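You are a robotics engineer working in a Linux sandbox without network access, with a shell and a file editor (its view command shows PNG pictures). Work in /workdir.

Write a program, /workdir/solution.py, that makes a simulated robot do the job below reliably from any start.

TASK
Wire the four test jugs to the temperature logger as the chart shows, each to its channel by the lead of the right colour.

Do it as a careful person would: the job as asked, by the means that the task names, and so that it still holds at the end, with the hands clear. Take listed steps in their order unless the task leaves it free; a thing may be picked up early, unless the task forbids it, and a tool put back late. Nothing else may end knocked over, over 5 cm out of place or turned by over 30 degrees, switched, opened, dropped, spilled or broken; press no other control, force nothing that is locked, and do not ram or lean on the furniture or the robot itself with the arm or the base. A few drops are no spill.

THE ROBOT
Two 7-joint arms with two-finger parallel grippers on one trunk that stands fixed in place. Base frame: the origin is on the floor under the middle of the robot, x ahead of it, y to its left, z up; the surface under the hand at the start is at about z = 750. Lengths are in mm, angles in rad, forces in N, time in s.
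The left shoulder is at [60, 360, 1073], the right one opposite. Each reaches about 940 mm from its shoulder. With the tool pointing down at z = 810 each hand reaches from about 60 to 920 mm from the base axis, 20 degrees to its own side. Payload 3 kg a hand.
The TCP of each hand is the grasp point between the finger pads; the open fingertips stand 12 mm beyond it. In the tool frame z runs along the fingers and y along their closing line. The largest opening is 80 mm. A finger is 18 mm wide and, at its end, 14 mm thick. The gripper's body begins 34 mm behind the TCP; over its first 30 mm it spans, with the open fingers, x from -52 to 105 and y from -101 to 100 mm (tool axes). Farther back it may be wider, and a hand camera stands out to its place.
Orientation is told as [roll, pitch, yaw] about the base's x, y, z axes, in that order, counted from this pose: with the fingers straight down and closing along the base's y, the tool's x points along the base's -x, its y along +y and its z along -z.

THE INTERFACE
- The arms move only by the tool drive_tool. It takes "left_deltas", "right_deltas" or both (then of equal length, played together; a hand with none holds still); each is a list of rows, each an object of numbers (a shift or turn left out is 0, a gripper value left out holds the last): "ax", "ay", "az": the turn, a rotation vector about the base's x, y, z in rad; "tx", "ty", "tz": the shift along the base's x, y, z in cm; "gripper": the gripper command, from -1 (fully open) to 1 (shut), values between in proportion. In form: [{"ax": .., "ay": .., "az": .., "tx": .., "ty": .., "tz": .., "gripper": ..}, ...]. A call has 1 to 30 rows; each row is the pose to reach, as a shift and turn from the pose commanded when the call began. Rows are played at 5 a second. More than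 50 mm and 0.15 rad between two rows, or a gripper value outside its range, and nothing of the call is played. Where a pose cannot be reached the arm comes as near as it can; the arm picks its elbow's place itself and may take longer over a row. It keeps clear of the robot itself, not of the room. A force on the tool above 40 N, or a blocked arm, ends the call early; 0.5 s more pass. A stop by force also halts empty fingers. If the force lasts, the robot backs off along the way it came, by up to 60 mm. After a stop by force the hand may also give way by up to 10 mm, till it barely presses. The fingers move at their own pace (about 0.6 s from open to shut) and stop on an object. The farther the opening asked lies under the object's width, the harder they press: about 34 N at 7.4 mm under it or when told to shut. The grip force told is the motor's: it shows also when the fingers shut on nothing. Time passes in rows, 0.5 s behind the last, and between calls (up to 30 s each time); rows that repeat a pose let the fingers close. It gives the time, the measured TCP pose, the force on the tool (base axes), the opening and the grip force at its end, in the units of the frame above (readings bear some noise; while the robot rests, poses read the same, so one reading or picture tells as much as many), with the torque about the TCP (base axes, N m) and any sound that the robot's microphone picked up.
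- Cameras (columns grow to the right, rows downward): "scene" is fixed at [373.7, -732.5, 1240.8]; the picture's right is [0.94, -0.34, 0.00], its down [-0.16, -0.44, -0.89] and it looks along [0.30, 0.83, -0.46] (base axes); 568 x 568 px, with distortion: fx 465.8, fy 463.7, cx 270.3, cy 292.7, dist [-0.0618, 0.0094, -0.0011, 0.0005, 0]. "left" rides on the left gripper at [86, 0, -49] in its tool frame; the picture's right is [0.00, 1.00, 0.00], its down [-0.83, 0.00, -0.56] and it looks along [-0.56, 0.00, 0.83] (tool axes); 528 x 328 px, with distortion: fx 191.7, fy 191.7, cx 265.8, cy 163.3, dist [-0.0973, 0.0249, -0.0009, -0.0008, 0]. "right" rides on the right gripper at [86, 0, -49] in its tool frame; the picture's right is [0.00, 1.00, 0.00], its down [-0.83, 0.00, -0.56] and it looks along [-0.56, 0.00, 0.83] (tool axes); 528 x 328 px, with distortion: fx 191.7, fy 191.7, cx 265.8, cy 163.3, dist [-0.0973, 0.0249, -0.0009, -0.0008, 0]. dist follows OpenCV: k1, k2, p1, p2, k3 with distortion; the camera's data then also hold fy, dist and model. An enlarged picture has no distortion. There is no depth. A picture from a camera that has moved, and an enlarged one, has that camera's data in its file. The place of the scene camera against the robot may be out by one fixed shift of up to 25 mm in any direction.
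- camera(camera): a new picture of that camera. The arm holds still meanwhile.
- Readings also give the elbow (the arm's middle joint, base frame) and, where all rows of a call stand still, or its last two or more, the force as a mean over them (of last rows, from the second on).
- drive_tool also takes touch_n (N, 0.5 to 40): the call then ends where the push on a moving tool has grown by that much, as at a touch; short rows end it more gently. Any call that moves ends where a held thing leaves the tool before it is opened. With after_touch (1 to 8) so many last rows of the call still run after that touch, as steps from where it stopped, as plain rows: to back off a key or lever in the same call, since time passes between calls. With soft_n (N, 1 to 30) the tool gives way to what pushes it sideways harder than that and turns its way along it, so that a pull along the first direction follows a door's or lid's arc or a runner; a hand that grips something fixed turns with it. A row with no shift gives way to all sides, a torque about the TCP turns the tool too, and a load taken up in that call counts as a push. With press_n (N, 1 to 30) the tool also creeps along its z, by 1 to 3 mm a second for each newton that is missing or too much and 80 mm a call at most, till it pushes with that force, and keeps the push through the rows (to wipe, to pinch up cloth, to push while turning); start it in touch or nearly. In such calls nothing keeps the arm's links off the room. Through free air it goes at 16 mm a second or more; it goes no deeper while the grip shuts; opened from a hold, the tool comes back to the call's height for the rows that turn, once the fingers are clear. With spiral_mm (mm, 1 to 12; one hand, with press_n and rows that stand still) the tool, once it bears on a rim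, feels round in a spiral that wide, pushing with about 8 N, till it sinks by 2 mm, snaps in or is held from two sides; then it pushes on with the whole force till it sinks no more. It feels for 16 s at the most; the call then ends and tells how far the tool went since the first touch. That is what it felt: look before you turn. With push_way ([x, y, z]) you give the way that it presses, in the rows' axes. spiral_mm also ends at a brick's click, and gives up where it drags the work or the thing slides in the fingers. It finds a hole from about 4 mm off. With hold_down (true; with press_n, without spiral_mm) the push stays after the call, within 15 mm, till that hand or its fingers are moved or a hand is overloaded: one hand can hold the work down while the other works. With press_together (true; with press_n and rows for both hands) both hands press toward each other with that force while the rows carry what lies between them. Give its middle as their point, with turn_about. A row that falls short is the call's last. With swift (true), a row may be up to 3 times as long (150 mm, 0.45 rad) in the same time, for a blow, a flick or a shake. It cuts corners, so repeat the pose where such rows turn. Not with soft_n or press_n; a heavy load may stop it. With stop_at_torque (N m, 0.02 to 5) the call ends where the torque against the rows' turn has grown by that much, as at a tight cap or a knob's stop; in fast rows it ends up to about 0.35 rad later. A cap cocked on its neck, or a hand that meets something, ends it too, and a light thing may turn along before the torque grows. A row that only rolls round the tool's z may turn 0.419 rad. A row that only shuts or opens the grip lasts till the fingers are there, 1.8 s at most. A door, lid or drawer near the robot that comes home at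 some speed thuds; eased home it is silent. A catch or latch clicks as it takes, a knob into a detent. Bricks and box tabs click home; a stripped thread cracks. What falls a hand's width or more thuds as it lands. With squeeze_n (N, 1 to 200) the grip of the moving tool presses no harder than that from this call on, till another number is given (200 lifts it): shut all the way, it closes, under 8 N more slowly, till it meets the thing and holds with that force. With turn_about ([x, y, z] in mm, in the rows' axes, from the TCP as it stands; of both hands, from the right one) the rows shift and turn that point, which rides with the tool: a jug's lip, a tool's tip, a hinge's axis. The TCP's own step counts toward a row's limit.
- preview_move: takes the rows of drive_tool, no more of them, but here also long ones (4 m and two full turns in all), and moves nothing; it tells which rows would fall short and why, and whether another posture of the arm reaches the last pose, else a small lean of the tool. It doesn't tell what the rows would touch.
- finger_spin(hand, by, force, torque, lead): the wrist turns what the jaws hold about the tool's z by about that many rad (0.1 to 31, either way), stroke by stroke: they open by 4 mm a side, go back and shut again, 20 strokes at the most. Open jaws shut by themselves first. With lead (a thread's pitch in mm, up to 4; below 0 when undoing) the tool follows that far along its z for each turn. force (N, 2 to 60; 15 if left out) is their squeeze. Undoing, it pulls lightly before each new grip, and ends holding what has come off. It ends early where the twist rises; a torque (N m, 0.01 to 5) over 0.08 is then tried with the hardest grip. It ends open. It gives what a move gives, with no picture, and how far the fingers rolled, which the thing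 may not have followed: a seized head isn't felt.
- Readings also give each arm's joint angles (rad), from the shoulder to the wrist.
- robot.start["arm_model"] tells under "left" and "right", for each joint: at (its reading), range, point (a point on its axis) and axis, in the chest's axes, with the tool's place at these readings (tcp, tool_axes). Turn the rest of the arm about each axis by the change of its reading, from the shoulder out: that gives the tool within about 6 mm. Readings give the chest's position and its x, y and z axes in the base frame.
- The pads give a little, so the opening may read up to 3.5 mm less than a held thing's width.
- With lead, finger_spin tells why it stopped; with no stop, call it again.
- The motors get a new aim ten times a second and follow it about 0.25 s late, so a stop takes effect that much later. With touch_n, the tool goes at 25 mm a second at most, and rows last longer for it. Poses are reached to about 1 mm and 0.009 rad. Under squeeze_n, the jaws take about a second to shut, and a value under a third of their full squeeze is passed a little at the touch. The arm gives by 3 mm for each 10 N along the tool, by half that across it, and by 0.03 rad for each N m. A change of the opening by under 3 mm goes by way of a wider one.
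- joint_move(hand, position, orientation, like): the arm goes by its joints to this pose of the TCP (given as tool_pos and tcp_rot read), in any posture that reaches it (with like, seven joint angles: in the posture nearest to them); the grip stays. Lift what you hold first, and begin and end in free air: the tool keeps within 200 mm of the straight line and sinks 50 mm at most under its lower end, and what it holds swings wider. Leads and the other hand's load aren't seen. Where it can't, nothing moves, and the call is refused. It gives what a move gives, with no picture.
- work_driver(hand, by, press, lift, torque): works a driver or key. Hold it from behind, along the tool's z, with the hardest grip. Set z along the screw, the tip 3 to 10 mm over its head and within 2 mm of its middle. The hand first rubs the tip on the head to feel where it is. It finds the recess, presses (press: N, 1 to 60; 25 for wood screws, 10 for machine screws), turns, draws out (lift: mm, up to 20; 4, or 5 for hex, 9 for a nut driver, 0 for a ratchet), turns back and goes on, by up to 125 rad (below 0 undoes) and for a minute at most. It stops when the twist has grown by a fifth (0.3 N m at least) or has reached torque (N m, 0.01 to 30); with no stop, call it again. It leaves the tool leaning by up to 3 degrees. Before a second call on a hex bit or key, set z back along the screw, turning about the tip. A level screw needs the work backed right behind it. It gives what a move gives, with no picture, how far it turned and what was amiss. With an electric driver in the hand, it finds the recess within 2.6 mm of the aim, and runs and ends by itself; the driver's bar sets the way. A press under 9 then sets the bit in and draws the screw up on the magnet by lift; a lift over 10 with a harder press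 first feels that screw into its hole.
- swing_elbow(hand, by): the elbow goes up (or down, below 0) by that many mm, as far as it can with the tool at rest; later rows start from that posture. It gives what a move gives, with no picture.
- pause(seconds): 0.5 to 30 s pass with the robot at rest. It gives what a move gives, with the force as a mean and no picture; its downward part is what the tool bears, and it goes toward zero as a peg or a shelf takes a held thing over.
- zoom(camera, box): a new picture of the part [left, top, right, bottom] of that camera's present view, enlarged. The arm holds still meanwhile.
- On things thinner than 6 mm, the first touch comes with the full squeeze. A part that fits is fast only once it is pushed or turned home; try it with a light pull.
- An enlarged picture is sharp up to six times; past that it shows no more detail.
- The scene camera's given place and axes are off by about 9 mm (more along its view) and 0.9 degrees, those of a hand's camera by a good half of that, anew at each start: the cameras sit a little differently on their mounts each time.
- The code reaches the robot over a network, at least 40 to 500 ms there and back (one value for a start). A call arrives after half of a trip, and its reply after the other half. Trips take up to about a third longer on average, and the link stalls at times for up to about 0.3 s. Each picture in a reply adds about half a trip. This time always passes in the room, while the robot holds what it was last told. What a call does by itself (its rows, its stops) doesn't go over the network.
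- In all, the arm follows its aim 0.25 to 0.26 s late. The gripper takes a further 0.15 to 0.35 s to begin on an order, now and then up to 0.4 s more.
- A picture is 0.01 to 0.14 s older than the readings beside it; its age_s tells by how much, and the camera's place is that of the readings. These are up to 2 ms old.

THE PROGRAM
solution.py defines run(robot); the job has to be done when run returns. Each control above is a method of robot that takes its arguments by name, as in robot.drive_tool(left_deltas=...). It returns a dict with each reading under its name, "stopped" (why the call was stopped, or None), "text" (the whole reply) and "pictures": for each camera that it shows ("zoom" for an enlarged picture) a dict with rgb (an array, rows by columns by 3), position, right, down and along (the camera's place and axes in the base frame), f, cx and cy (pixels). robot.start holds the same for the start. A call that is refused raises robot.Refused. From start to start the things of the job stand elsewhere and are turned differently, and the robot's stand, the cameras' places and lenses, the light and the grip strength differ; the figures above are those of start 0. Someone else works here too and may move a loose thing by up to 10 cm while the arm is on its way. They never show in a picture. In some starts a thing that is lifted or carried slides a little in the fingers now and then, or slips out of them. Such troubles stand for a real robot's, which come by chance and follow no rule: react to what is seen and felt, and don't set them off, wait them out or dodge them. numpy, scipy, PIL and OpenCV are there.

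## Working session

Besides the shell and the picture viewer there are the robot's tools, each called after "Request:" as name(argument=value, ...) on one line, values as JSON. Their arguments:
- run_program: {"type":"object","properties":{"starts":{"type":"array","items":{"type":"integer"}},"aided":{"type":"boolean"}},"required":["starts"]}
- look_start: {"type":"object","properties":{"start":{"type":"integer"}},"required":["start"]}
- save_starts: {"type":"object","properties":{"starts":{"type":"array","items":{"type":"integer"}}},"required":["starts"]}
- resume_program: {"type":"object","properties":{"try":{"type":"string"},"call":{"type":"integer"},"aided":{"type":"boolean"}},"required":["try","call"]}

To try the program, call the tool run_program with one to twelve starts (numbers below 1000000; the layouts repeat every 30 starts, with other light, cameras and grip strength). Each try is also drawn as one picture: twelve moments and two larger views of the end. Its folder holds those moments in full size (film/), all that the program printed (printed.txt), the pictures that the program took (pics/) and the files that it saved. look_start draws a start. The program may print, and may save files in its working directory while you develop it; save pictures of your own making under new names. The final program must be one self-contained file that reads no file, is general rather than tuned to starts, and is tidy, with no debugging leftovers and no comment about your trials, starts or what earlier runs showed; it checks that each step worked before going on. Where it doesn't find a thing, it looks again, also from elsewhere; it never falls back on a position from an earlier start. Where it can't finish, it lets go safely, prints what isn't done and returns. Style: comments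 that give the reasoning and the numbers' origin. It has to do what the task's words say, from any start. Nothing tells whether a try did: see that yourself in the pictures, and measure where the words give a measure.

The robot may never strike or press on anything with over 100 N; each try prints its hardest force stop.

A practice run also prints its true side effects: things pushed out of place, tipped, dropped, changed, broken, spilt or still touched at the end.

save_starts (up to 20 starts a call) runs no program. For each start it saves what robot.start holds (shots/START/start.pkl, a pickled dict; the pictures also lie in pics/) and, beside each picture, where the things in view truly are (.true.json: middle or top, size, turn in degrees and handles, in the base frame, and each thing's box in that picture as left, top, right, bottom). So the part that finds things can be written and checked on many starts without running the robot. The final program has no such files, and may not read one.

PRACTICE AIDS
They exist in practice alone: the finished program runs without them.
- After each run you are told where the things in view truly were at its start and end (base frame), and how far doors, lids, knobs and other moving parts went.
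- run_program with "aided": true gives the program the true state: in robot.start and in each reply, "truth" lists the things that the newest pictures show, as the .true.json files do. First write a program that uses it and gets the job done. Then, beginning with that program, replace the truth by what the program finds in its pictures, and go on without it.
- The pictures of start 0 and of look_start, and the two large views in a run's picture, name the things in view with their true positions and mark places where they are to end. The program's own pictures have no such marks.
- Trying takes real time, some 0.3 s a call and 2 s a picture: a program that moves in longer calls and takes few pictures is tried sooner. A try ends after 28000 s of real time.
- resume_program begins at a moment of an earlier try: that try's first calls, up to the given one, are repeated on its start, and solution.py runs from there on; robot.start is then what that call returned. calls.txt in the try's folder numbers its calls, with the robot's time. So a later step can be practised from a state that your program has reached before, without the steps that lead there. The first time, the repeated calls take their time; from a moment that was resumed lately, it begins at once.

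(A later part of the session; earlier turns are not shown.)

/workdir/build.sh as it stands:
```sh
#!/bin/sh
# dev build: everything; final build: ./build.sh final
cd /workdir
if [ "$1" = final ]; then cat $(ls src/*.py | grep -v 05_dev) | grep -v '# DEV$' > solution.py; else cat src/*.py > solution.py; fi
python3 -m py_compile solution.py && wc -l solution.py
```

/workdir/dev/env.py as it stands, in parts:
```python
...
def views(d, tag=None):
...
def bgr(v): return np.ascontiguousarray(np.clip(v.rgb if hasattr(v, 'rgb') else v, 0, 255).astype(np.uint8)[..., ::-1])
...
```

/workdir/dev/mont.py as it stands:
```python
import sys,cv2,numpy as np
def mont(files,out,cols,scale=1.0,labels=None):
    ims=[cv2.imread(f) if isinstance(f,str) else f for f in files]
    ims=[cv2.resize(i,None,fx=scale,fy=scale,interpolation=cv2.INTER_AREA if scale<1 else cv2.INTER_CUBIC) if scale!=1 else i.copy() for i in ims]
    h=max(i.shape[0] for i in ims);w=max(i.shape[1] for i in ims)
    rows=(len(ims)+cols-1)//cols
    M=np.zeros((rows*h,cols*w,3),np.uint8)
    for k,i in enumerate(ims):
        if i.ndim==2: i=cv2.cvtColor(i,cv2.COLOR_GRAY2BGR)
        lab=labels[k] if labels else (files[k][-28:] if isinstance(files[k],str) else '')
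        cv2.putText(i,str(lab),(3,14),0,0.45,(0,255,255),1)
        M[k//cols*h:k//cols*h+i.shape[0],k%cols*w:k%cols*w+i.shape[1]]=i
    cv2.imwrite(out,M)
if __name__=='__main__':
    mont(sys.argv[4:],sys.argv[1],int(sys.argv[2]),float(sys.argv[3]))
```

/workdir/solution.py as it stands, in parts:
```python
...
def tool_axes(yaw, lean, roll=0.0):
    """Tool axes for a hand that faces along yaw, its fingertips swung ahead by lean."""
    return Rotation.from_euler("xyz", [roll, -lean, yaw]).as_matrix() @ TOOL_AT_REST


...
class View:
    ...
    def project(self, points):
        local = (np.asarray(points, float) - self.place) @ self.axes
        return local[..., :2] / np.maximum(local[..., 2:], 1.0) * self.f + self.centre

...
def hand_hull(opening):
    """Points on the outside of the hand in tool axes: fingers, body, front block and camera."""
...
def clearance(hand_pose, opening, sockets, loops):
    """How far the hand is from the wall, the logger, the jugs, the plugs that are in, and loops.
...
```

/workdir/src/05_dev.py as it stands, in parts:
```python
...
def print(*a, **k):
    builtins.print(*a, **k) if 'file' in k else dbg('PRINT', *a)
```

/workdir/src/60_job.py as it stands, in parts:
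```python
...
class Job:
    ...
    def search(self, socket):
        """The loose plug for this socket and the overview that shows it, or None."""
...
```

```bash
cd /workdir && cat src/20_rig.py src/30_read.py src/40_plug.py
```

```text
# ---------------------------------------------------------------------------- the rig

def dark_ovals(view):
    """Centres and long axes (pixels) of the oval spots that are darker than their ground."""
    grey = cv2.GaussianBlur(view.rgb.mean(2).astype(np.float32), (0, 0), 0.7)
    ground = cv2.morphologyEx(grey, cv2.MORPH_CLOSE, np.ones((25, 25)))
    ovals = []
    for level in (0.6, 0.7, 0.5):
        dark = (grey < level * ground).astype(np.uint8)
        for outline in cv2.findContours(dark, cv2.RETR_LIST, cv2.CHAIN_APPROX_NONE)[0]:
            if len(outline) < 12:
                continue
            (x, y), (short, long), _ = cv2.fitEllipse(outline)
            if short <= 0.4 * long or any(np.hypot(x - o[0], y - o[1]) < 3 and long < o[2] + 3
                                          for o in ovals):
                continue
            if abs(cv2.contourArea(outline) / (np.pi / 4 * short * long) - 1) < 0.1:
                ovals.append((x, y, long))
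    return np.reshape(ovals, (-1, 3))


def find_channels(view):
    """The logger's sockets, left to right: four rings of the right size, evenly in a row."""
    ovals = dark_ovals(view)
    ovals = ovals[view.rays(ovals[:, :2])[:, 2] < -0.2]
    spots = view.on_plane(ovals[:, :2], 2, CHANNEL_HEIGHT)
    sizes = ovals[:, 2] / view.f * ((spots - view.place) @ view.axes[:, 2])
    spots = spots[(sizes > 0.6 * CHANNEL_RING) & (sizes < 1.5 * CHANNEL_RING)]
    best, best_miss = None, 4.0
    for first, last in itertools.permutations(spots, 2):
        span = first - last
        if abs(np.linalg.norm(span) - 3 * CHANNEL_PITCH) < 15 and span[1] > 2.3 * CHANNEL_PITCH:
            row = np.linspace(first, last, 4)
            miss = np.linalg.norm(row[:, None] - spots, axis=2).min(1).max()
            if miss < best_miss and all(socket_centre(view, spot, CHANNEL_RING, 5, unit(span))
                                        is not None for spot in row):
                best, best_miss = row, miss
    return best


def upright_grid(centre, half_width, half_height, step, left=(0, 1, 0)):
    """Points of an upright patch that faces the robot, ordered as a person in front sees it."""
    across, down = np.meshgrid(np.arange(-half_width, half_width + step / 2, step),
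                               np.arange(-half_height, half_height + step / 2, step))
    return centre - across[..., None] * np.asarray(left) - down[..., None] * UP


def socket_centre(view, guess, diameter, reach, left=(0, 1, 0)):
    """The middle of the dark disc of that diameter within reach of guess, or None.

    The picture is rectified on to the rig's front, where a socket is a true circle; one that
    a finger or a lead partly hides is not round, and is left out.
    """
    step = 0.25
    half = reach + diameter
    grid = upright_grid(guess, half, half, step, left)
    grey = cv2.GaussianBlur(view.sample(grid).mean(2), (0, 0), 1.0)
    ground = cv2.morphologyEx(grey, cv2.MORPH_CLOSE, np.ones((int(1.4 * diameter / step),) * 2))
    dark = ((grey < 0.6 * ground) & view.shows(grid)).astype(np.uint8)
    found = []
    for outline in cv2.findContours(dark, cv2.RETR_LIST, cv2.CHAIN_APPROX_NONE)[0]:
        moments = cv2.moments(outline)
        if abs(2 * step * np.sqrt(moments["m00"] / np.pi) / diameter - 1) > 0.25:
            continue
        middle = np.array([moments["m10"], moments["m01"]]) / moments["m00"]
        radii = np.linalg.norm(outline[:, 0] - middle, axis=1)
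        across, down = middle * step - half
        if radii.std() < 0.08 * radii.mean() and np.hypot(across, down) < reach:
            found.append((radii.std(), guess - across * np.asarray(left) - down * UP))
    return min(found, key=lambda item: item[0])[1] if found else None


def locate_logger(arms):
    """Look ahead from one place after another until the row of four sockets shows."""
    for ahead, aside, reach in ((470, 170, 700), (470, 120, 820), (420, 170, 600)):
        for middle in (0, 160):
            for arm in arms:
                arm.move(pose([ahead, arm.side * (aside + middle / 2), 290], 0, 25 * DEG),
                         opening=FULL_OPENING)
                row = find_channels(arm.look([[reach, arm.side * middle + y, CHANNEL_HEIGHT]
                                              for y in (-170, 170)], 70))
                if row is not None:
                    return row
    raise Trouble("the logger's sockets are not to be seen")


def sight_sockets(arm, sockets):
    """See the sockets from nine poses; gives (socket number, view, pixel) for each sighting.

    The camera's place on the hand shows only when the hand turns, hence the spread in yaw, lean
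    and roll. Each pose keeps the sockets out from behind the fingers.
    """
    channels, jugs = [0, 1, 2, 3], [4, 5] if arm.side > 0 else [6, 7]
    near = channels[::arm.side][:2]
    sightings = []
    for *values, numbers in (
            (-110, 310, 295, -35, 20, 0, jugs), (-90, 242, 275, 0, 25, 0, jugs),
            (-130, 120, 295, 40, 25, 0, jugs + near), (-110, 10, 160, 35, 5, 0, channels),
            (-90, 30, 150, 0, 15, 25, channels), (-70, 20, 110, 0, 25, 0, channels),
            (-90, 10, 150, 0, 15, -30, channels), (-110, 90, 160, -40, 5, 0, channels),
            (-120, 200, 290, 0, 20, 0, channels + jugs)):
        mirror = [1, arm.side, 1, arm.side * DEG, DEG, arm.side * DEG]
        arm.move(np.multiply(values, mirror))
        arm.unwind()
        view = arm.look(sockets[numbers], 25)
        for number in numbers:
            size = CHANNEL_RING if number in channels else JUG_HOLE
            centre = socket_centre(view, sockets[number], size, 18)
            if centre is not None:
                sightings.append((number, view, view.project(centre)))
    return sightings


def adjust(sightings, sockets):
    """Solve for both cameras' mounting errors and all sockets, so that the rays meet."""
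    mount_spread = np.tile([4, 4, 4, DEG / 2, DEG / 2, DEG / 2], 2)     # data sheet

    def misses(values):
        mounts, places = values[:12].reshape(2, 6), values[12:].reshape(-1, 3)
        result = []
        for mount, seen in zip(mounts, sightings):
            for number, view, pixel in seen:
                view = view.remounted(mount)
                result.append(np.cross(places[number] - view.place, view.rays(pixel)))
        return np.array(result)

    fit = least_squares(lambda v: np.r_[misses(v).ravel() / 0.25, v[:12] / mount_spread],
                        np.r_[np.zeros(12), sockets.ravel()], loss="soft_l1", x_scale="jac")
    miss = np.median(np.linalg.norm(misses(fit.x), axis=1))
    return fit.x[:12].reshape(2, 6), fit.x[12:].reshape(-1, 3), miss


def centre_frame_on(link, channels, all_sockets):
    """Origin on the table under the middle of the logger's front, x into it, y to the left."""
    slope = np.polyfit(all_sockets[:, 1], all_sockets[:, 0], 1)[0]
    in_base = link.origin + all_sockets @ link.axes.T
    link.shift_frame(channels.mean(0) - CHANNEL_HEIGHT * UP, -np.arctan(slope))
    return link.from_base(in_base)


def survey(link, arms):
    """Find the eight sockets (channels, then jugs, left to right) and calibrate the cameras."""
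    channels = locate_logger(arms)
    sockets = np.vstack([centre_frame_on(link, channels, channels),
                         [[0, y, JUG_SOCKET_HEIGHT] for y in JUG_OFFSETS]])
    arms[1].park()
    sightings = [[], []]
    for _ in range(3):
        for arm, seen in zip(arms, sightings):
            seen += sight_sockets(arm, sockets)
            arm.park()
        mounts, found, miss = adjust(sightings, sockets)
        counts = np.bincount([s[0] for seen in sightings for s in seen], minlength=8)
        sockets = np.where(counts[:, None] >= 2, found, sockets)
        dbg('survey', counts, miss, np.round(mounts[:, :3], 1).tolist(), np.round(mounts[:, 3:] / DEG, 2).tolist())  # DEV
        if counts.min() >= 2 and miss < 1.0:
            for arm, mount in zip(arms, mounts):
                arm.mount_error = mount
            return centre_frame_on(link, sockets[:4], sockets)
    raise Trouble("not all sockets could be located")


# ---------------------------------------------------------------------------- reading

COLOURS = ("red", "yellow", "blue", "white")


def ramp(value, low, high):
    return np.clip((value - low) / (high - low), 0, 1)


def hue_strength(rgb, colour):
    """How far that hue stands out, as a share of the brightness: about 0.5 to 0.7 on a lead.

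    The cameras' colour casts are up to a tenth, so greys stay under about 0.15.
    """
    red, green, blue = np.moveaxis(np.asarray(rgb, np.float32), -1, 0)
    excess = {"red": red - green - np.maximum(green - blue, 0),
              "yellow": np.minimum(red, green) - blue,
              "blue": blue - np.maximum(red, green),
              "green": np.minimum(green - red, 3 * (green - blue) + 0.15 * green)}[colour]
    return excess / (np.max(rgb, -1) + 8.0)


def glyph_shape(mask):
    """A glyph scaled to one size and blurred, as a unit vector, so that typefaces agree."""
    x, y, width, height = cv2.boundingRect(mask.astype(np.uint8))
    small = cv2.resize(mask[y:y + height, x:x + width].astype(np.float32), (18, 24),
                       interpolation=cv2.INTER_AREA)
    small = cv2.GaussianBlur(small, (0, 0), 1.2).ravel()
    return unit(small - small.mean() + 1e-6)


def last_glyph(grey):
    """The rightmost whole character on a label."""
    dark = grey < (np.percentile(grey, 2) + np.percentile(grey, 80)) / 2
    _, labels, boxes, _ = cv2.connectedComponentsWithStats(dark.astype(np.uint8))
    rows, columns = grey.shape
    whole = [(x, index) for index, (x, y, w, h, ink) in enumerate(boxes)
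             if x > 0 and y > 0 and x + w < columns and y + h < rows
             and h > 0.35 * rows and ink > 0.15 * h * h]     # scraps of a frame are thinner
    if not whole:
        raise Trouble("a label shows no character")
    return glyph_shape(labels == max(whole)[1])


def read_labels(patches, characters):
    """Which label ends in which character, given that each one occurs once."""
    def drawn(character, font):
        canvas = np.zeros((160, 160), np.uint8)
        return glyph_shape(cv2.putText(canvas, character, (30, 120), font, 4, 1, 12))

    fonts = (cv2.FONT_HERSHEY_SIMPLEX, cv2.FONT_HERSHEY_COMPLEX)
    likeness = np.array([[max(last_glyph(patch) @ drawn(c, font) for font in fonts)
                          for c in characters] for patch in patches])
    labels, chosen = linear_sum_assignment(-likeness)
    dbg('read', np.round(likeness[labels, chosen], 2), np.round(np.sort(likeness, 1)[:, -2], 2))  # DEV
    if likeness[labels, chosen].min() < 0.4:
        raise Trouble("a label is not legible")
    return [characters[index] for index in chosen]


def chart_boxes(grey):
    """The chart's eight framed boxes as (x, y, width, height): each column from the top."""
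    ground = cv2.morphologyEx(grey, cv2.MORPH_CLOSE, np.ones((11, 11)))
    for level in (0.88, 0.92, 0.8, 0.95):
        lines = (grey < level * ground).astype(np.uint8)
        outlines, tree = cv2.findContours(lines, cv2.RETR_CCOMP, cv2.CHAIN_APPROX_SIMPLE)
        boxes = []
        for index, outline in enumerate(outlines):
            x, y, w, h = cv2.boundingRect(outline)
            is_hole = tree[0, index, 3] >= 0
            if is_hole and h > 25 and 2 < w / h < 4 and cv2.contourArea(outline) > 0.82 * w * h:
                boxes.append((x, y, w, h))
        if len(boxes) == 8:
            boxes.sort()
            return [sorted(column, key=lambda box: box[1]) for column in (boxes[:4], boxes[4:])]
    raise Trouble("the chart's eight boxes are not all in view")


def parse_chart(view, middle):
    """The chart's rows as (jug letter, colour, channel digit)."""
    rgb = view.sample(upright_grid(middle, 260, 140, 0.6))
    grey = cv2.GaussianBlur(rgb.mean(2), (0, 0), 0.8)
    jugs, channels = chart_boxes(grey)
    letters = read_labels([grey[y:y + h, x:x + w] for x, y, w, h in jugs], "ABCD")
    digits = read_labels([grey[y:y + h, x:x + w] for x, y, w, h in channels], "1234")
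    # The drawn lead joins a row's boxes. The white one is the one with the least of any hue.
    gaps = [rgb[y:y + h, x + w:other[0]] for (x, y, w, h), other in zip(jugs, channels)]
    shares = [[np.mean(hue_strength(gap, c) > 0.3) for c in COLOURS[:3]] + [0.05] for gap in gaps]
    colours = [COLOURS[index] for index in np.argmax(shares, 1)]
    if len(set(colours)) < 4:
        raise Trouble("the chart's colours are not clear")
    return list(zip(letters, colours, digits))


def read_wiring(arms, sockets):
    """Read the chart and the labels; gives {colour: (its channel, its jug)}, as Sockets."""
    def read_patches(centres, half_width, half_height):
        return lambda view: [view.sample(upright_grid(c, half_width, half_height, 0.3)).mean(2)
                             for c in centres]

    # The chart stands some 200 mm behind the logger's front, with its rows about 260 mm up.
    middle = np.array([200.0, 0.0, 260.0])
    # A channel's name is 18 mm over its socket; a jug's is low on the front of its holder.
    channel_labels = sockets[:4] + 18 * UP
    jug_labels = sockets[4:] * [0, 1, 0] + [-12, 0, 38]
    reason = None
    for shift in ([0, 0, 0], [-40, 20, 30], [10, -20, 50]):
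        try:
            letter_patches = []
            for arm, labels in zip(arms, (jug_labels[:2], jug_labels[2:])):
                arm.move(pose(labels.mean(0) + [-90, 0, 100] + shift, 0, 20 * DEG))
                letter_patches += read_patches(labels, 17, 18)(arm.look(labels, 35))
                arm.park()
            arm = arms[0]
            arm.move(pose(np.add([-90, 20, 130], shift), 0, 20 * DEG))
            digit_patches = read_patches(channel_labels, 22, 9)(arm.look(channel_labels, 30))
            arm.move(pose(np.add([-150, 20, 455], shift), 0, 30 * DEG))
            chart = arm.look(middle + [[0, 210, 100], [0, -210, -110], [0, -210, 100]])
            arm.park()
            letters = read_labels(letter_patches, "ABCD")
            digits = read_labels(digit_patches, "1234")
            return {colour: (
                Socket(f"channel {digit}", sockets[digits.index(digit)], CHANNEL_RING, colour),
                Socket(f"jug {letter}", sockets[4 + letters.index(letter)], JUG_HOLE, colour))
                for letter, colour, digit in parse_chart(chart, middle)}
        except Trouble as trouble:
            reason = trouble
            dbg('read again:', trouble)  # DEV
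    raise reason


class Socket:
    """Where a plug belongs; filled says whether it is in."""

    def __init__(self, name, place, diameter, colour):
        self.name, self.place, self.diameter, self.colour = name, place, diameter, colour
        self.filled = False


# ---------------------------------------------------------------------------- seeing plugs

# A plug, measured in close-ups, along its axis from the middle of its coloured body: a black
# cone that relieves the cable, the body, and a steel pin.
RELIEF_END, BODY_END, PIN_END = -29.0, 17.0, 47.0
BODY_RADIUS, PIN_RADIUS, CABLE_RADIUS = 7.5, 3.0, 2.0
BODY, RELIEF, PIN = range(3)


class Plug:
    """A plug as seen: state is [x, y, z, yaw, pitch]; match is 0 to 1, about 0.7 when clear."""

    def __init__(self, colour, state, match=0.0, matchers=()):
        self.colour, self.state = colour, np.asarray(state, float)
        self.match, self.matchers = match, matchers
        self.place, self.yaw, self.pitch = self.state[:3], wrap(state[3]), state[4]
        self.axis = heading(self.yaw, self.pitch)

    def at(self, distance):
        return self.place + distance * self.axis
    def __repr__(self): return f'<{self.colour} {self.place.round(1)} {self.yaw / DEG:.0f} {self.pitch / DEG:.1f} m{self.match:.2f}>'  # DEV


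def plug_outline():
    """Parts, points and outward normals of a plug's outline.

    Coordinates are along the axis, across the view, and towards a camera behind the point.
    """
    rows = []
    for part, first, last, count in ((BODY, (-15, BODY_RADIUS), (15, BODY_RADIUS), 8),
                                     (BODY, (-36, CABLE_RADIUS), (-32, CABLE_RADIUS), 2),
                                     (RELIEF, (-28, 2.9), (-20, 4.1), 4),
                                     (PIN, (24, PIN_RADIUS), (44, PIN_RADIUS), 4)):
        rows += [(part, along, side * radius, 0, 0, side, 0)
                 for along, radius in np.linspace(first, last, count) for side in (-1, 1)]
    for part, along, radius, way, count in ((BODY, -16.2, 7.2, -1, 8), (BODY, 16.8, 7.3, 1, 8),
                                            (RELIEF, -17, 4.5, 1, 6), (PIN, 46, 2.5, 1, 3)):
        for angle in np.linspace(-1, 1, count):
            across, out = np.sin(angle), way * np.cos(angle)
            rows.append((part, along, radius * across, radius * out, out, across, out))
    rows = np.array(rows)
    return rows[:, 0].astype(int), rows[:, 1:4], rows[:, 4:]


OUTLINE = plug_outline()


def lead_likeness(rgb, colour):
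    """A picture in which that lead stands about 1 above the table and the other leads."""
    if colour == "white":
        return np.log(np.min(rgb, -1) + 20.0)
    return np.clip(hue_strength(rgb, colour), 0, 0.5) / 0.5


class OutlineMatcher:
    """Tells how well plug poses agree with the edges in one picture."""

    def __init__(self, view, colour):
        self.view, self.blurred = view, {}
        rgb = view.rgb.astype(np.float32)
        blackness = -2 * np.log(np.minimum(rgb.max(2), np.median(rgb.max(2))) + 20)
        table = 2 * np.clip(hue_strength(rgb, "green"), 0, 0.4)     # green even in a shadow
        self.parts = np.dstack([lead_likeness(rgb, colour), blackness - table,
                                lead_likeness(rgb, "white") - table]).astype(np.float32)

    def match(self, states, gap):
        """The mean step from gap mm inside to gap mm outside the outline, for each state."""
        parts, points, normals = OUTLINE
        view = self.view
        to_camera = view.place - states[:, :3]
        if gap not in self.blurred:
            pixels = gap * view.f / np.median(-to_camera @ view.axes[:, 2])
            self.blurred[gap] = cv2.GaussianBlur(self.parts, (0, 0), np.clip(0.7 * pixels, 0.5, 12))
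        axis = heading(states[:, 3], states[:, 4]).T
        across = unit(np.cross(axis, to_camera))
        frames = np.stack([axis, across, np.cross(across, axis)], 1)
        camera = np.einsum("nij,nj->ni", frames, to_camera)
        stretch = np.ones((len(states), len(parts), 3))
        stretch[..., 2] = np.sign(points[:, 0] - camera[:, :1])
        # From close by, the grazing rays show a cylinder wider than its diameter.
        stretch[..., 1] += (points[:, 2] == 0) * (points[:, 1] / camera[:, 2:]) ** 2 / 2
        levels = []
        for offset in (-gap, gap):
            spots = states[:, None, :3] + ((points + offset * normals) * stretch) @ frames
            pixels = view.project(spots).astype(np.float32)
            sampled = cv2.remap(self.blurred[gap], pixels, None, cv2.INTER_LINEAR,
                                borderMode=cv2.BORDER_REPLICATE)
            levels.append(sampled[:, np.arange(len(parts)), parts])
        return np.tanh(2 * np.maximum(levels[0] - levels[1], -0.1)).mean(1)


def fit_plug(matchers, guess, spread, gaps):
    """The best pose near guess, by sampling and resampling round the best, coarse to fine.

    spread says how far off guess may be: along, across and up in mm, yaw and pitch in degrees.
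    A slight pull towards it decides what the pictures leave open.
    """
    scale = np.diag(np.multiply(spread, [1, 1, 1, DEG, DEG]))
    scale[:3, :3] = Rotation.from_euler("z", guess.yaw).apply(scale[:3, :3])
    random = np.random.default_rng(0)
    mean, scatter = np.zeros(5), np.eye(5)
    for gap in np.repeat(gaps, 8):
        tries = random.multivariate_normal(mean, scatter, 500)
        merit = np.mean([m.match(guess.state + tries @ scale, gap) for m in matchers], 0)
        best = tries[np.argsort(merit - 0.003 * (tries ** 2).sum(1))[-50:]]
        scatter = 0.8 * (best - mean).T @ (best - mean) / len(best) + 0.3 * scatter
        mean = best.mean(0)
    state = guess.state + mean @ scale
    return Plug(guess.colour, state, matchers[-1].match(state[None], 1.0)[0], matchers)


def level_grid(low, high, step, height):
    """Points of a level patch between two corners, indexed [x, y]."""
    x, y = np.meshgrid(*(np.arange(a, b, step) for a, b in zip(low[:2], high[:2])), indexing="ij")
    return np.dstack([x, y, np.full(x.shape, height)])


def find_plugs(view, colour, low, high):
    """The plugs of that colour that lie between two corners, the clearest first."""
    grid = level_grid(low, high, 2.0, BODY_RADIUS)
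    shown = view.shows(grid)
    if not shown.any():
        return []
    likeness = lead_likeness(view.sample(grid), colour)
    # Only a body, not a cable, is still there after 4 mm are taken off all round.
    thick = cv2.erode(likeness, cv2.getStructuringElement(cv2.MORPH_ELLIPSE, (5, 5)))
    spots = grid[shown & (thick > np.percentile(likeness[shown], 30) + 0.4)]
    if not len(spots):
        return []
    matcher = OutlineMatcher(view, colour)
    states = np.array([np.c_[spots, np.tile([yaw, 0], (len(spots), 1))]
                       for yaw in np.arange(0, 360, 10) * DEG])
    matches = np.concatenate([matcher.match(group, 2.0) for group in states])
    states, plugs = states.reshape(-1, 5), []
    while matches.max() > 0.25 and len(plugs) < 4:
        guess = Plug(colour, states[matches.argmax()])
        plugs.append(fit_plug([matcher], guess, [2, 2, 0.7, 6, 2], (1.6, 1.0)))
        matches[np.linalg.norm(states[:, :3] - guess.place, axis=1) < 25] = 0
    return sorted(plugs, key=lambda plug: -plug.match)


# The free strip of table in front of the rig ends at the front edge, and on the left at a wall.
TABLE_EDGE, TABLE_END = -270.0, 570.0


class Overview:
    """A picture of part of the table from above, and a map of what lies there."""

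    LOW, HIGH = np.array([TABLE_EDGE - 60, -TABLE_END]), np.array([0.0, TABLE_END])

    def __init__(self, view):
        self.view, self.found = view, {}
        grid = level_grid(self.LOW, self.HIGH, 1.0, 6.0)
        rgb = cv2.GaussianBlur(view.sample(grid), (0, 0), 0.7)
        # Glare on the mat is pale too, but it is broad and keeps some of the green.
        white, green = lead_likeness(rgb, "white"), hue_strength(rgb, "green")
        ground = cv2.morphologyEx(white, cv2.MORPH_OPEN, np.ones((21, 21)))
        self.taken = (green < -0.06) | ((white - ground > 0.25) & (green < 0.2))
        self.table = view.shows(grid) & (grid[..., 0] > TABLE_EDGE + 5)

    def plugs(self, colour):
        """The loose plugs of that colour; one that is in a channel seems to lie under the rig."""
        if colour not in self.found:
            self.found[colour] = find_plugs(self.view, colour, self.LOW, self.HIGH - [15, 0])
        return [plug for plug in self.found[colour] if plug.match > 0.47 and plug.place[0] < -15]

    def other_plugs(self, plug):
        return [other for colour in COLOURS if colour != plug.colour
                for other in self.plugs(colour)[:2]]

    def room_beside(self, plug, edge_counts):
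        """A function that gives the distance from points to the nearest thing but that plug."""
        free = ~self.taken & self.table if edge_counts else ~(self.taken & self.table)
        free = free.astype(np.uint8)
        for first, last, radius in ((-12, 12, 10), (RELIEF_END, PIN_END, 6)):
            ends = [np.round(plug.at(d)[:2] - self.LOW).astype(int)[::-1] for d in (first, last)]
            cv2.line(free, *(end.tolist() for end in ends), 1, 2 * radius)
        distance = cv2.distanceTransform(free, cv2.DIST_L2, 3)
        return lambda points: ndimage.map_coordinates(
            distance, np.moveaxis(points[..., :2] - self.LOW, -1, 0), order=1)
```

```bash
cd /workdir && cat dev/98_dev.py dev/sum.py dev/lg.py dev/ov.py dev/ed.py; ls; ls runs 2>/dev/null | tail -20
```

```text
# practice only: after the channels are in, lay one jug plug over the table's edge  # DEV
_fill_all = Job.fill_all  # DEV
def _fa(self, order):  # DEV
    if not DEVS.get('did'):  # DEV
        DEVS['did'] = 1  # DEV
        _fill_all(self, order[:4])  # DEV
        x = self.arms[0].link.origin[0]  # DEV
        jug = self.wiring['red' if x < 670 else 'white' if x < 720 else 'yellow'][1]  # DEV
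        self.repeat(self.lay_ready, jug)  # DEV
        plug, ov = self.find(jug); hold = self.direct_hold(plug, ov, jug); pick_up(hold, plug); a = hold.arm  # DEV
        a.move(np.r_[-315, a.side * 200, 60, a.pose[3], 0, 0], row_mm=20); a.grip(40); dbg('SABOTAGE'); self.hands_up()  # DEV
    _fill_all(self, order)  # DEV
Job.fill_all = _fa  # DEV
import sys,re,glob
# one line per start: steps taken
for d in sorted(glob.glob(f'/workdir/runs/{sys.argv[1]}'+('' if '_' in sys.argv[1] else '_*')),key=lambda d:int(d.split('start')[1])):
    o=[]
    for l in open(d+'/log.txt'):
        m=re.match(r'\[(\d+) (\d+)s\] (\S+) ?(.*)',l)
        if not m: continue
        n,t,k,r=m.groups()
        if k=='find': w=r.split(); o.append(f' {w[1]}{w[2][0]}'+('' if w[3]=='None' else w[3])+('?' if '[] true' in r else ''))
        elif k=='width': w=float(r); o.append('e' if 29<w<37 else 'n' if 3<w<8 else 's' if 10<w<17 else f'(w{w})')
        elif k=='SPIRAL': o.append('@')
        elif k=='push' and r.startswith('40'): o.append('+' if r.endswith('True') else '-')
        elif k=='TROUBLE': o.append(f'[!{n} {" ".join(r.split()[2:])[:38]}]')
        elif k=='preview': o.append('p')
        elif k=='neighbour': o.append('N')
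        elif k=='tug': o.append('T')
        elif k=='inspect':
            x=re.search(r'\[(?:np.float64\()?([-\d.]+).*?\] (\S+)',r); 
            if abs(float(x[1]))>2.5 or float(x[2])<.5: o.append(f' I{r.split()[1]}({x[1]},{x[2]})')
    T=open(d+'/trace.txt').read()
    el=max([int(m) for m in re.findall(r' l \[.* el (-?\d+)',T)][3:])
    hard=[l.split()[0] for l in T.split('\n') if 'its limit' in l or 'leant' in l or 'blocked' in l]
    print(d.split('start')[1]+':',re.sub(r'p{3,}',lambda m:f'p{len(m[0])}',''.join(o))[:420],'| el',el,'HARD '+' '.join(hard) if hard else '')
import sys,re
# lg.py run n0 n1 [pattern] : log lines in a range;  lg.py run n0 n1 T : trace
r,a,b=sys.argv[1],int(sys.argv[2]),int(sys.argv[3]); pat=sys.argv[4] if len(sys.argv)>4 else ''
out=[]
if pat=='T':
    for l in open(f'/workdir/runs/{r}/trace.txt'):
        if a<=int(l.split()[0])<=b: out.append(re.sub(r' +',' ',l.strip()).replace('[ ','[').replace('stopped in row','row').replace('the force on the tool','force')[:230])
else:
    for l in open(f'/workdir/runs/{r}/log.txt'):
        m=re.match(r'\[(\d+) \d+s\] (.*)',l)
        if m and a<=int(m[1])<=b and re.search(pat,l) and 'PRINT' not in l: out.append(m[1]+' '+re.sub(r' +',' ',m[2]).replace('[ ','[').replace(' m0.00','')[:190])
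print('\n'.join(out[:40]))
import sys; sys.path.insert(0,'/workdir/dev')
from env import *
# usage: ov.py run tag cols scale [n0 n1]
a=sys.argv; V=views(a[1],None if a[2]=='all' else a[2])
if len(a)>5: V=[v for v in V if int(a[5])<=v.n<=int(a[6])]
mont([bgr(v) for v in V],'/workdir/v/'+(a[7] if len(a)>7 else 'a')+'.png',int(a[3]),float(a[4]),[f"{v.n} {v.d['hand'][0]}" for v in V]); print(len(V))
def sub(s,a,b):
    assert s.count(a)==1,(s.count(a),a); return s.replace(a,b)
def between(s,a,b,new):
    i=s.index(a); j=s.index(b,i) if b else len(s); return s[:i]+new+s[j:]
__pycache__
build.sh
dev
pics
runs
shots
solution.py
src
start0
v
014_start9
015_start11
015_start13
015_start15
015_start8
015_start9
016_start16
016_start17
016_start18
016_start19
016_start20
016_start21
016_start23
016_start24
016_start26
016_start27
016_start28
017_start23
017_start24
017_start28
```

```bash
cd /workdir && python3 dev/sum.py 017; python3 - <<'E'
import re
for r in ('017_start28','017_start23'):
    print(r)
    for l in open(f'runs/{r}/log.txt'):
        if re.search('TROUBLE|SABOT|tug',l): print(l.strip()[:150])
E
```

```text
23:  Crs Cr Drs Dr 1re 1rs+ 3le 3ls+ 2rpe 2rs+ 4le 4ls+ Bln Bl Bls Bl? Bl60? Br? Bl420? Br60?T[!325 stopped in row 19 (left hand): the arm][!328 stopped in row 2 (left hand): the arm ] Bl Ale Al Ble Ble Bl Aln Al Bls Bls+ Cr Drs Dr Cr Dr Crs+ Als+ Drs+ I1(-5.2,0.12) I1(-5.1,0.28) 1r? 1r60[!554 stopped in row 21 (left hand): the for] 1r? 1r60e 1r? 1r60e 1r? 1r60s+ | el 490 HARD 325 326 327 328 554
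24:  Crs Cr 1re 1rs+ 3ls+ 2rs+ 4le 4ls+ Crs Crs Cr Crs Bls Bl Als Al Bl Al Bls+ Cr? Cr60? Cl? Cr420? Cl60?T+ Crs Crs Cr Drn Dr Cr Dr Crs+ Als+ Drs+ | el 369 
28:  Ble Bl Drs Dr 1re 1rs+ 3le 3ls+ 2re[!183 stopped in row 4 (right hand): the hel] 2rNn 2re[!216 stopped in row 3 (right hand): the hel] 2rs@+ 4le 4ls+ Ale Al Als Crs Cr Drs Dr Crs Cr Dr Crs+ Bls Bl Al? Al60? Ar? Al420? Ar60?T+ Ale Al Bl Al Bls@+ Als+ Dr[!505 something is in the fingers' way] Dr[!513 something is in the fingers' way] Dr[!521 something is in the fingers' way] Dr[!529 something is in the fingers' way] I | el 421 HARD 513 521
017_start28
[183 318s] TROUBLE channel 2 stopped in row 4 (right hand): the held thing left the tool; the commanded pose is now the measured one
[216 378s] TROUBLE channel 2 stopped in row 3 (right hand): the held thing left the tool; the commanded pose is now the measured one
[309 569s] SABOTAGE
[413 755s] tug
[505 960s] TROUBLE jug D something is in the fingers' way
[513 976s] TROUBLE jug D something is in the fingers' way
[521 992s] TROUBLE jug D something is in the fingers' way
[529 1008s] TROUBLE jug D something is in the fingers' way
017_start23
[299 496s] SABOTAGE
[314 526s] tug
[325 554s] TROUBLE jug B stopped in row 19 (left hand): the arm was blocked (forearm on something outside); the commanded pose is now the measured one
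[328 558s] TROUBLE go up stopped in row 2 (left hand): the arm was blocked (forearm on something outside); the commanded pose is now the measured one
[554 951s] TROUBLE channel 1 stopped in row 21 (left hand): the force on the tool passed its limit at 47 N (the readings are from after the stop); the
```

```bash
cd /workdir && python3 dev/lg.py 017_start28 495 560 '.'; python3 dev/lg.py 017_start28 498 524 T; python3 dev/ov.py 017_start28 all 2 0.9 499 504
```

```text
499 find jug D right None [<blue [-102.8 -388.8 7.7] -77 -0.3 m0.83>] true [< [-103.3 -387.8 7.4] -77 1.6>]
501 close <blue [-102.3 -388.5 7.9] -77 1.1 m0.73> true < [-103.3 -387.8 7.4] -77 1.6>
505 touch at [0.05 0.04 6.79] True
505 TROUBLE jug D something is in the fingers' way
510 find jug D right None [<blue [-102.8 -389.1 7.6] -77 -0.3 m0.82>] true [< [-103.3 -387.8 7.4] -77 1.6>]
512 close <blue [-102.3 -389. 7.6] -77 0.7 m0.72> true < [-103.3 -387.8 7.4] -77 1.6>
513 touch at [0.01 0.57 12.02] True
513 TROUBLE jug D something is in the fingers' way
518 find jug D right None [<blue [-102.7 -389.1 7.6] -77 -0.3 m0.83>] true [< [-103.3 -387.8 7.4] -77 1.6>]
520 close <blue [-102.3 -388.9 7.7] -77 0.5 m0.72> true < [-103.3 -387.8 7.4] -77 1.6>
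521 touch at [-0.04 1.79 13.63] True
521 TROUBLE jug D something is in the fingers' way
526 find jug D right None [<blue [-102.7 -388.6 7.7] -77 -0.3 m0.82>] true [< [-103.3 -387.8 7.4] -77 1.6>]
528 close <blue [-102.3 -388.3 8.5] -77 0.3 m0.72> true < [-103.3 -387.8 7.4] -77 1.6>
529 touch at [-0.45 -0.23 7.09] True
529 TROUBLE jug D something is in the fingers' way
536 inspect jug A [np.float64(0.1), 0] 0.7 < [-17.3 300.3 216.4] -0 1.6>
536 inspect jug B [np.float64(0.2), 0] 0.57 < [-17.5 185.3 216.7] -0 0.0>
539 inspect channel 2 [np.float64(-0.1), 0] 0.67 < [-17.7 25.3 42.7] -0 0.0>
539 inspect channel 1 [np.float64(-0.3), 0] 0.68 < [-16.1 70.4 41.7] 33 5.9>
539 inspect channel 4 [np.float64(0.3), 0] 0.75 < [-17.9 -74.7 42.7] -0 0.0>
539 inspect channel 3 [np.float64(0.2), 0] 0.7 < [-17.8 -24.7 42.7] -0 0.0>
542 inspect jug C [np.float64(0.1), 0] 0.6 < [-18. -184.7 216.7] -0 0.0>
542 inspect jug D [np.float64(20.0), 0] 0.22 < [-103.3 -387.8 7.4] -77 1.6>
545 inspect jug D [np.float64(22.9), 0] 0.12 < [-103.3 -387.8 7.4] -77 1.6>
546 find jug D right None [<blue [-102.8 -389. 7.6] -77 -0.3 m0.82>] true [< [-103.3 -387.8 7.4] -77 1.6>]
548 close <blue [-102.2 -389. 7.3] -77 1.2 m0.73> true < [-103.3 -387.8 7.4] -77 1.6>
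550 touch at [-0.63 -0.2 3.97] True
552 width 13.3
556 in hand <blue [-64.7 -300.2 205.9] -1 1.0 m0.63> guess <blue [-63.9 -299.9 209.9] -0 -0.1> true < [-65.2 -300.4 204.7] -2 0.0>
556 socket seen [0. 0.13 0.2 ] offset [-6.01 0.25 11.13]
560 push 12 reached 10.7 [-3.1, 0.3, -0.9] False False
498 948.1 l [-90.2 295.2 280.1] [0. 18. 0.] F [0.1, 0.6, -0.2] w 79.6 [-0.1 0.4 0.2 1.6 -0. 1.5 0.1] el 359
500 953.4 r [-105.8 -371.6 53.5] [-77. -15. 0.] F [-0.5, 0.9, 0.8] w 26.0 [0.3 0.5 -0.3 2.1 -0.3 0.5 1.7] el -318
502 956.6 r [-104.9 -381.7 21.4] [-77. -15. 0.] F [0.7, 1.0, 0.0] w 26.0 [0.2 0.6 -0.3 2.1 -0.3 0.4 1.6] el -320 {'touch_n': 6}
503 957.5 r [-104.7 -381.6 21.9] [-77. -15. -0.] F [-2.6, -0.6, -1.1] w 26.0 [0.3 0.6 -0.3 2.1 -0.3 0.4 1.7] el -317
504 958.4 r [-104.1 -382.1 21.8] [-77. -15. 0.] F [-1.5, -0.2, -0.8] w 26.0 [0.2 0.6 -0.3 2.1 -0.3 0.4 1.6] el -315
505 959.6 r [-103.8 -381.6 21.7] [-77. -15. 1.] F [-0.6, -1.0, 0.1] w 26.0 [0.2 0.6 -0.3 2.1 -0.3 0.4 1.6] el -320 {'touch_n': 3.5} ["row 3 (right hand): force changed by as much as was asked; the commanded pose now lies on the ro
506 960.9 r [-106.3 -371.9 59.6] [-77. -15. 0.] F [0.3, -0.4, -0.5] w 26.0 [0.3 0.5 -0.3 2.1 -0.3 0.5 1.6] el -322
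507 964.2 r [-139.4 -372. 135.7] [0. 12. -0.] F [-0.8, -0.6, 0.7] w 26.0 [-0.1 0.4 0.1 2.1 -0.1 0.9 0. ] el -373
508 965.6 r [-110.4 -370.9 269.8] [-0. 18. -0.] F [-0.1, -0.6, -0.6] w 26.0 [-0.1 0.3 0.1 1.7 -0. 1.4 0. ] el -368
509 967.2 r [-90.4 -294.5 279.6] [-0. 18. -0.] F [-0.1, -0.1, 0.9] w 79.6 [-0. 0.4 0.1 1.6 -0. 1.5 0.1] el -351
511 972.6 r [-106.1 -372.2 53.6] [-77. -15. 0.] F [-0.9, 1.2, 1.0] w 26.2 [0.3 0.5 -0.3 2.1 -0.3 0.5 1.6] el -317
513 975.8 r [-103.8 -381.6 26.7] [-77. -15. 0.] F [-0.3, 0.3, 0.5] w 26.2 [0.3 0.6 -0.3 2.1 -0.3 0.4 1.6] el -318 {'touch_n': 6} ['row 9 (right hand): force passed its limit at 40 N (the readings are from after the stop); the comm
514 977.0 r [-105.7 -371.5 64.8] [-77. -15. 0.] F [0.5, -0.6, 0.0] w 26.2 [0.3 0.5 -0.3 2.1 -0.3 0.5 1.6] el -316
515 980.4 r [-140.2 -371.6 135.1] [0. 12. 0.] F [-0.3, 0.3, 0.4] w 26.2 [-0.1 0.4 0.1 2.1 -0. 0.9 0. ] el -374
516 981.9 r [-110.5 -372.7 270.9] [-0. 18. -0.] F [0.0, -0.9, 0.9] w 26.2 [-0.1 0.3 0.1 1.7 -0. 1.4 0. ] el -372
517 983.5 r [-89.7 -293.9 280. ] [0. 18. -0.] F [0.7, 0.0, -0.4] w 79.9 [-0. 0.4 0.1 1.6 -0. 1.5 0.1] el -348
519 988.8 r [-107. -372.1 53.2] [-77. -15. 0.] F [0.4, 0.2, 0.2] w 26.1 [0.3 0.5 -0.3 2.1 -0.3 0.5 1.6] el -318
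521 991.8 r [-103.8 -380.2 28.4] [-78. -15. 1.] F [0.4, 0.3, 0.7] w 26.1 [0.3 0.6 -0.3 2.1 -0.3 0.4 1.6] el -315 {'touch_n': 6} ['row 9 (right hand): force passed its limit at 40 N (the readings are from after the stop); the comma
522 993.0 r [-106.5 -370.5 66.3] [-78. -15. 1.] F [-0.2, 0.0, -0.2] w 26.1 [0.3 0.5 -0.3 2.1 -0.3 0.5 1.6] el -317
523 996.3 r [-139.8 -370.1 135.7] [0. 12. -0.] F [0.5, 0.5, 0.6] w 26.1 [-0.1 0.4 0.1 2.1 -0. 0.9 0. ] el -369
524 997.8 r [-109.9 -369.2 270.7] [0. 17. -0.] F [-0.8, -0.5, 0.6] w 26.1 [-0.1 0.3 0.1 1.7 -0. 1.4 0. ] el -368
```

View /workdir/v/a.png

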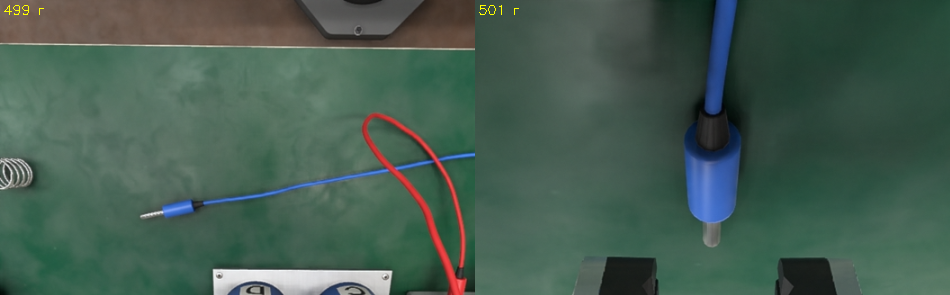

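```bash
cd /workdir && ./build.sh && python3 - <<'E'
import sys; sys.path.insert(0,'dev')
from env import *
import solution as S, numpy as np
for p in ([-104.1,-382.1,21.8],[-103.8,-380.2,28.4],[-104.7,-381.8,19]):
    hp=np.r_[p,-77*S.DEG,15*S.DEG,0]
    P=hp[:3]+S.hand_hull(26)@S.tool_axes(*hp[3:]).T
    g=np.hypot(P[:,0]-31,P[:,1]+300)-43
    i=np.argsort(g)[:4]
    print(S.clearance(hp,26,[],[]),np.c_[P[i],g[i]].round(0).tolist())
V=views('017_start28','read_wiring')+views('017_start28','sight_sockets')
print([(v.n,v.d['hand']) for v in V])
mont([bgr(v) for v in (V[1],V[13],V[15],V[16])],'v/a.png',2,1.0)
E
```

```text
1456 solution.py
```

View /workdir/v/a.png

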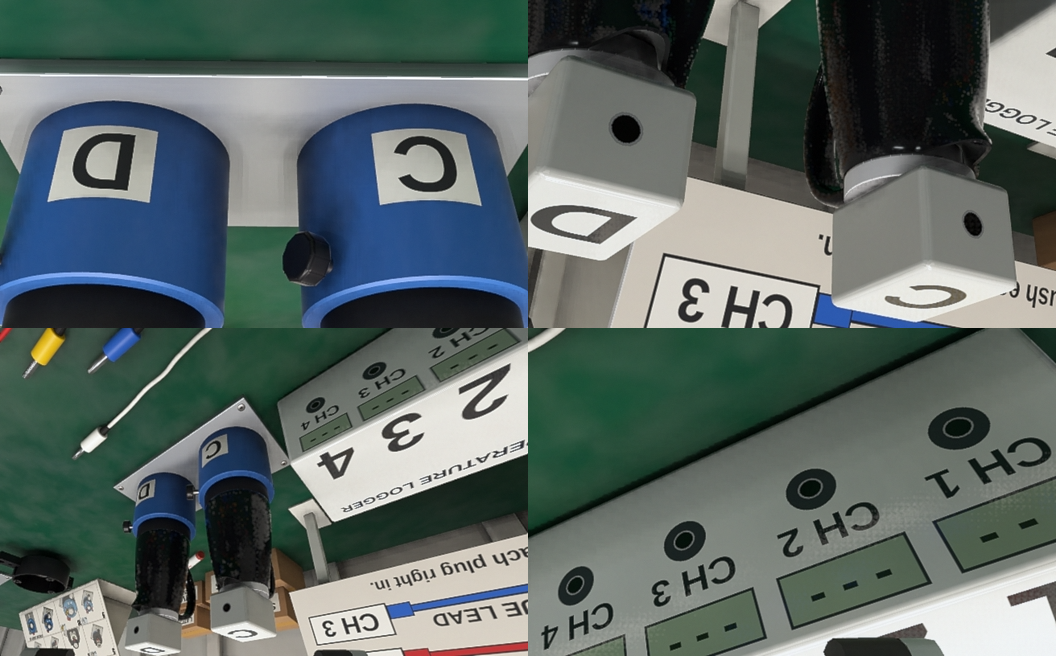

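View /workdir/start0/pics/000_scene.png

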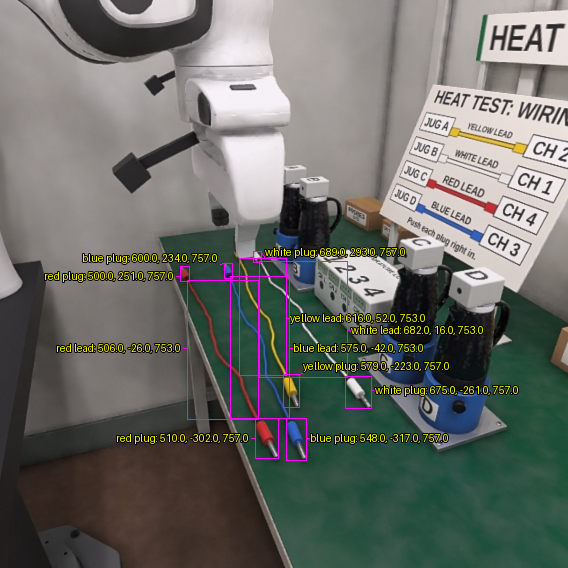

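```bash
cd /workdir && rm -f log.txt && python3 - <<'E'
import sys; sys.path.insert(0,'dev')
from env import *
from builtins import print
import solution as S, numpy as np, cv2
ims=[]
for run in ('017_start28','016_start17','016_start20'):
    V=views(run,'read_wiring')[:2]+[views(run,'sight_sockets')[i] for i in (8,17)]
    for v in V:
        im=bgr(v).copy()
        for j in S.JUG_OFFSETS:
            a=np.radians(np.arange(0,360,5))
            for z in (8,70):
              for p in v.project(np.c_[31+43*np.cos(a),j+43*np.sin(a),a*0+z]): cv2.circle(im,tuple(int(q) for q in p),0,(0,255,255),-1)
            for r in (43,50,57):
                p=v.project(np.array([31-r*np.cos(np.radians(55)),j-r*np.sin(np.radians(55)),55])); cv2.circle(im,tuple(int(q) for q in p),2,(0,0,255),-1)
        ims.append(im)
mont(ims,'v/a.png',4,0.75)
E
```

```text
(no output)
```

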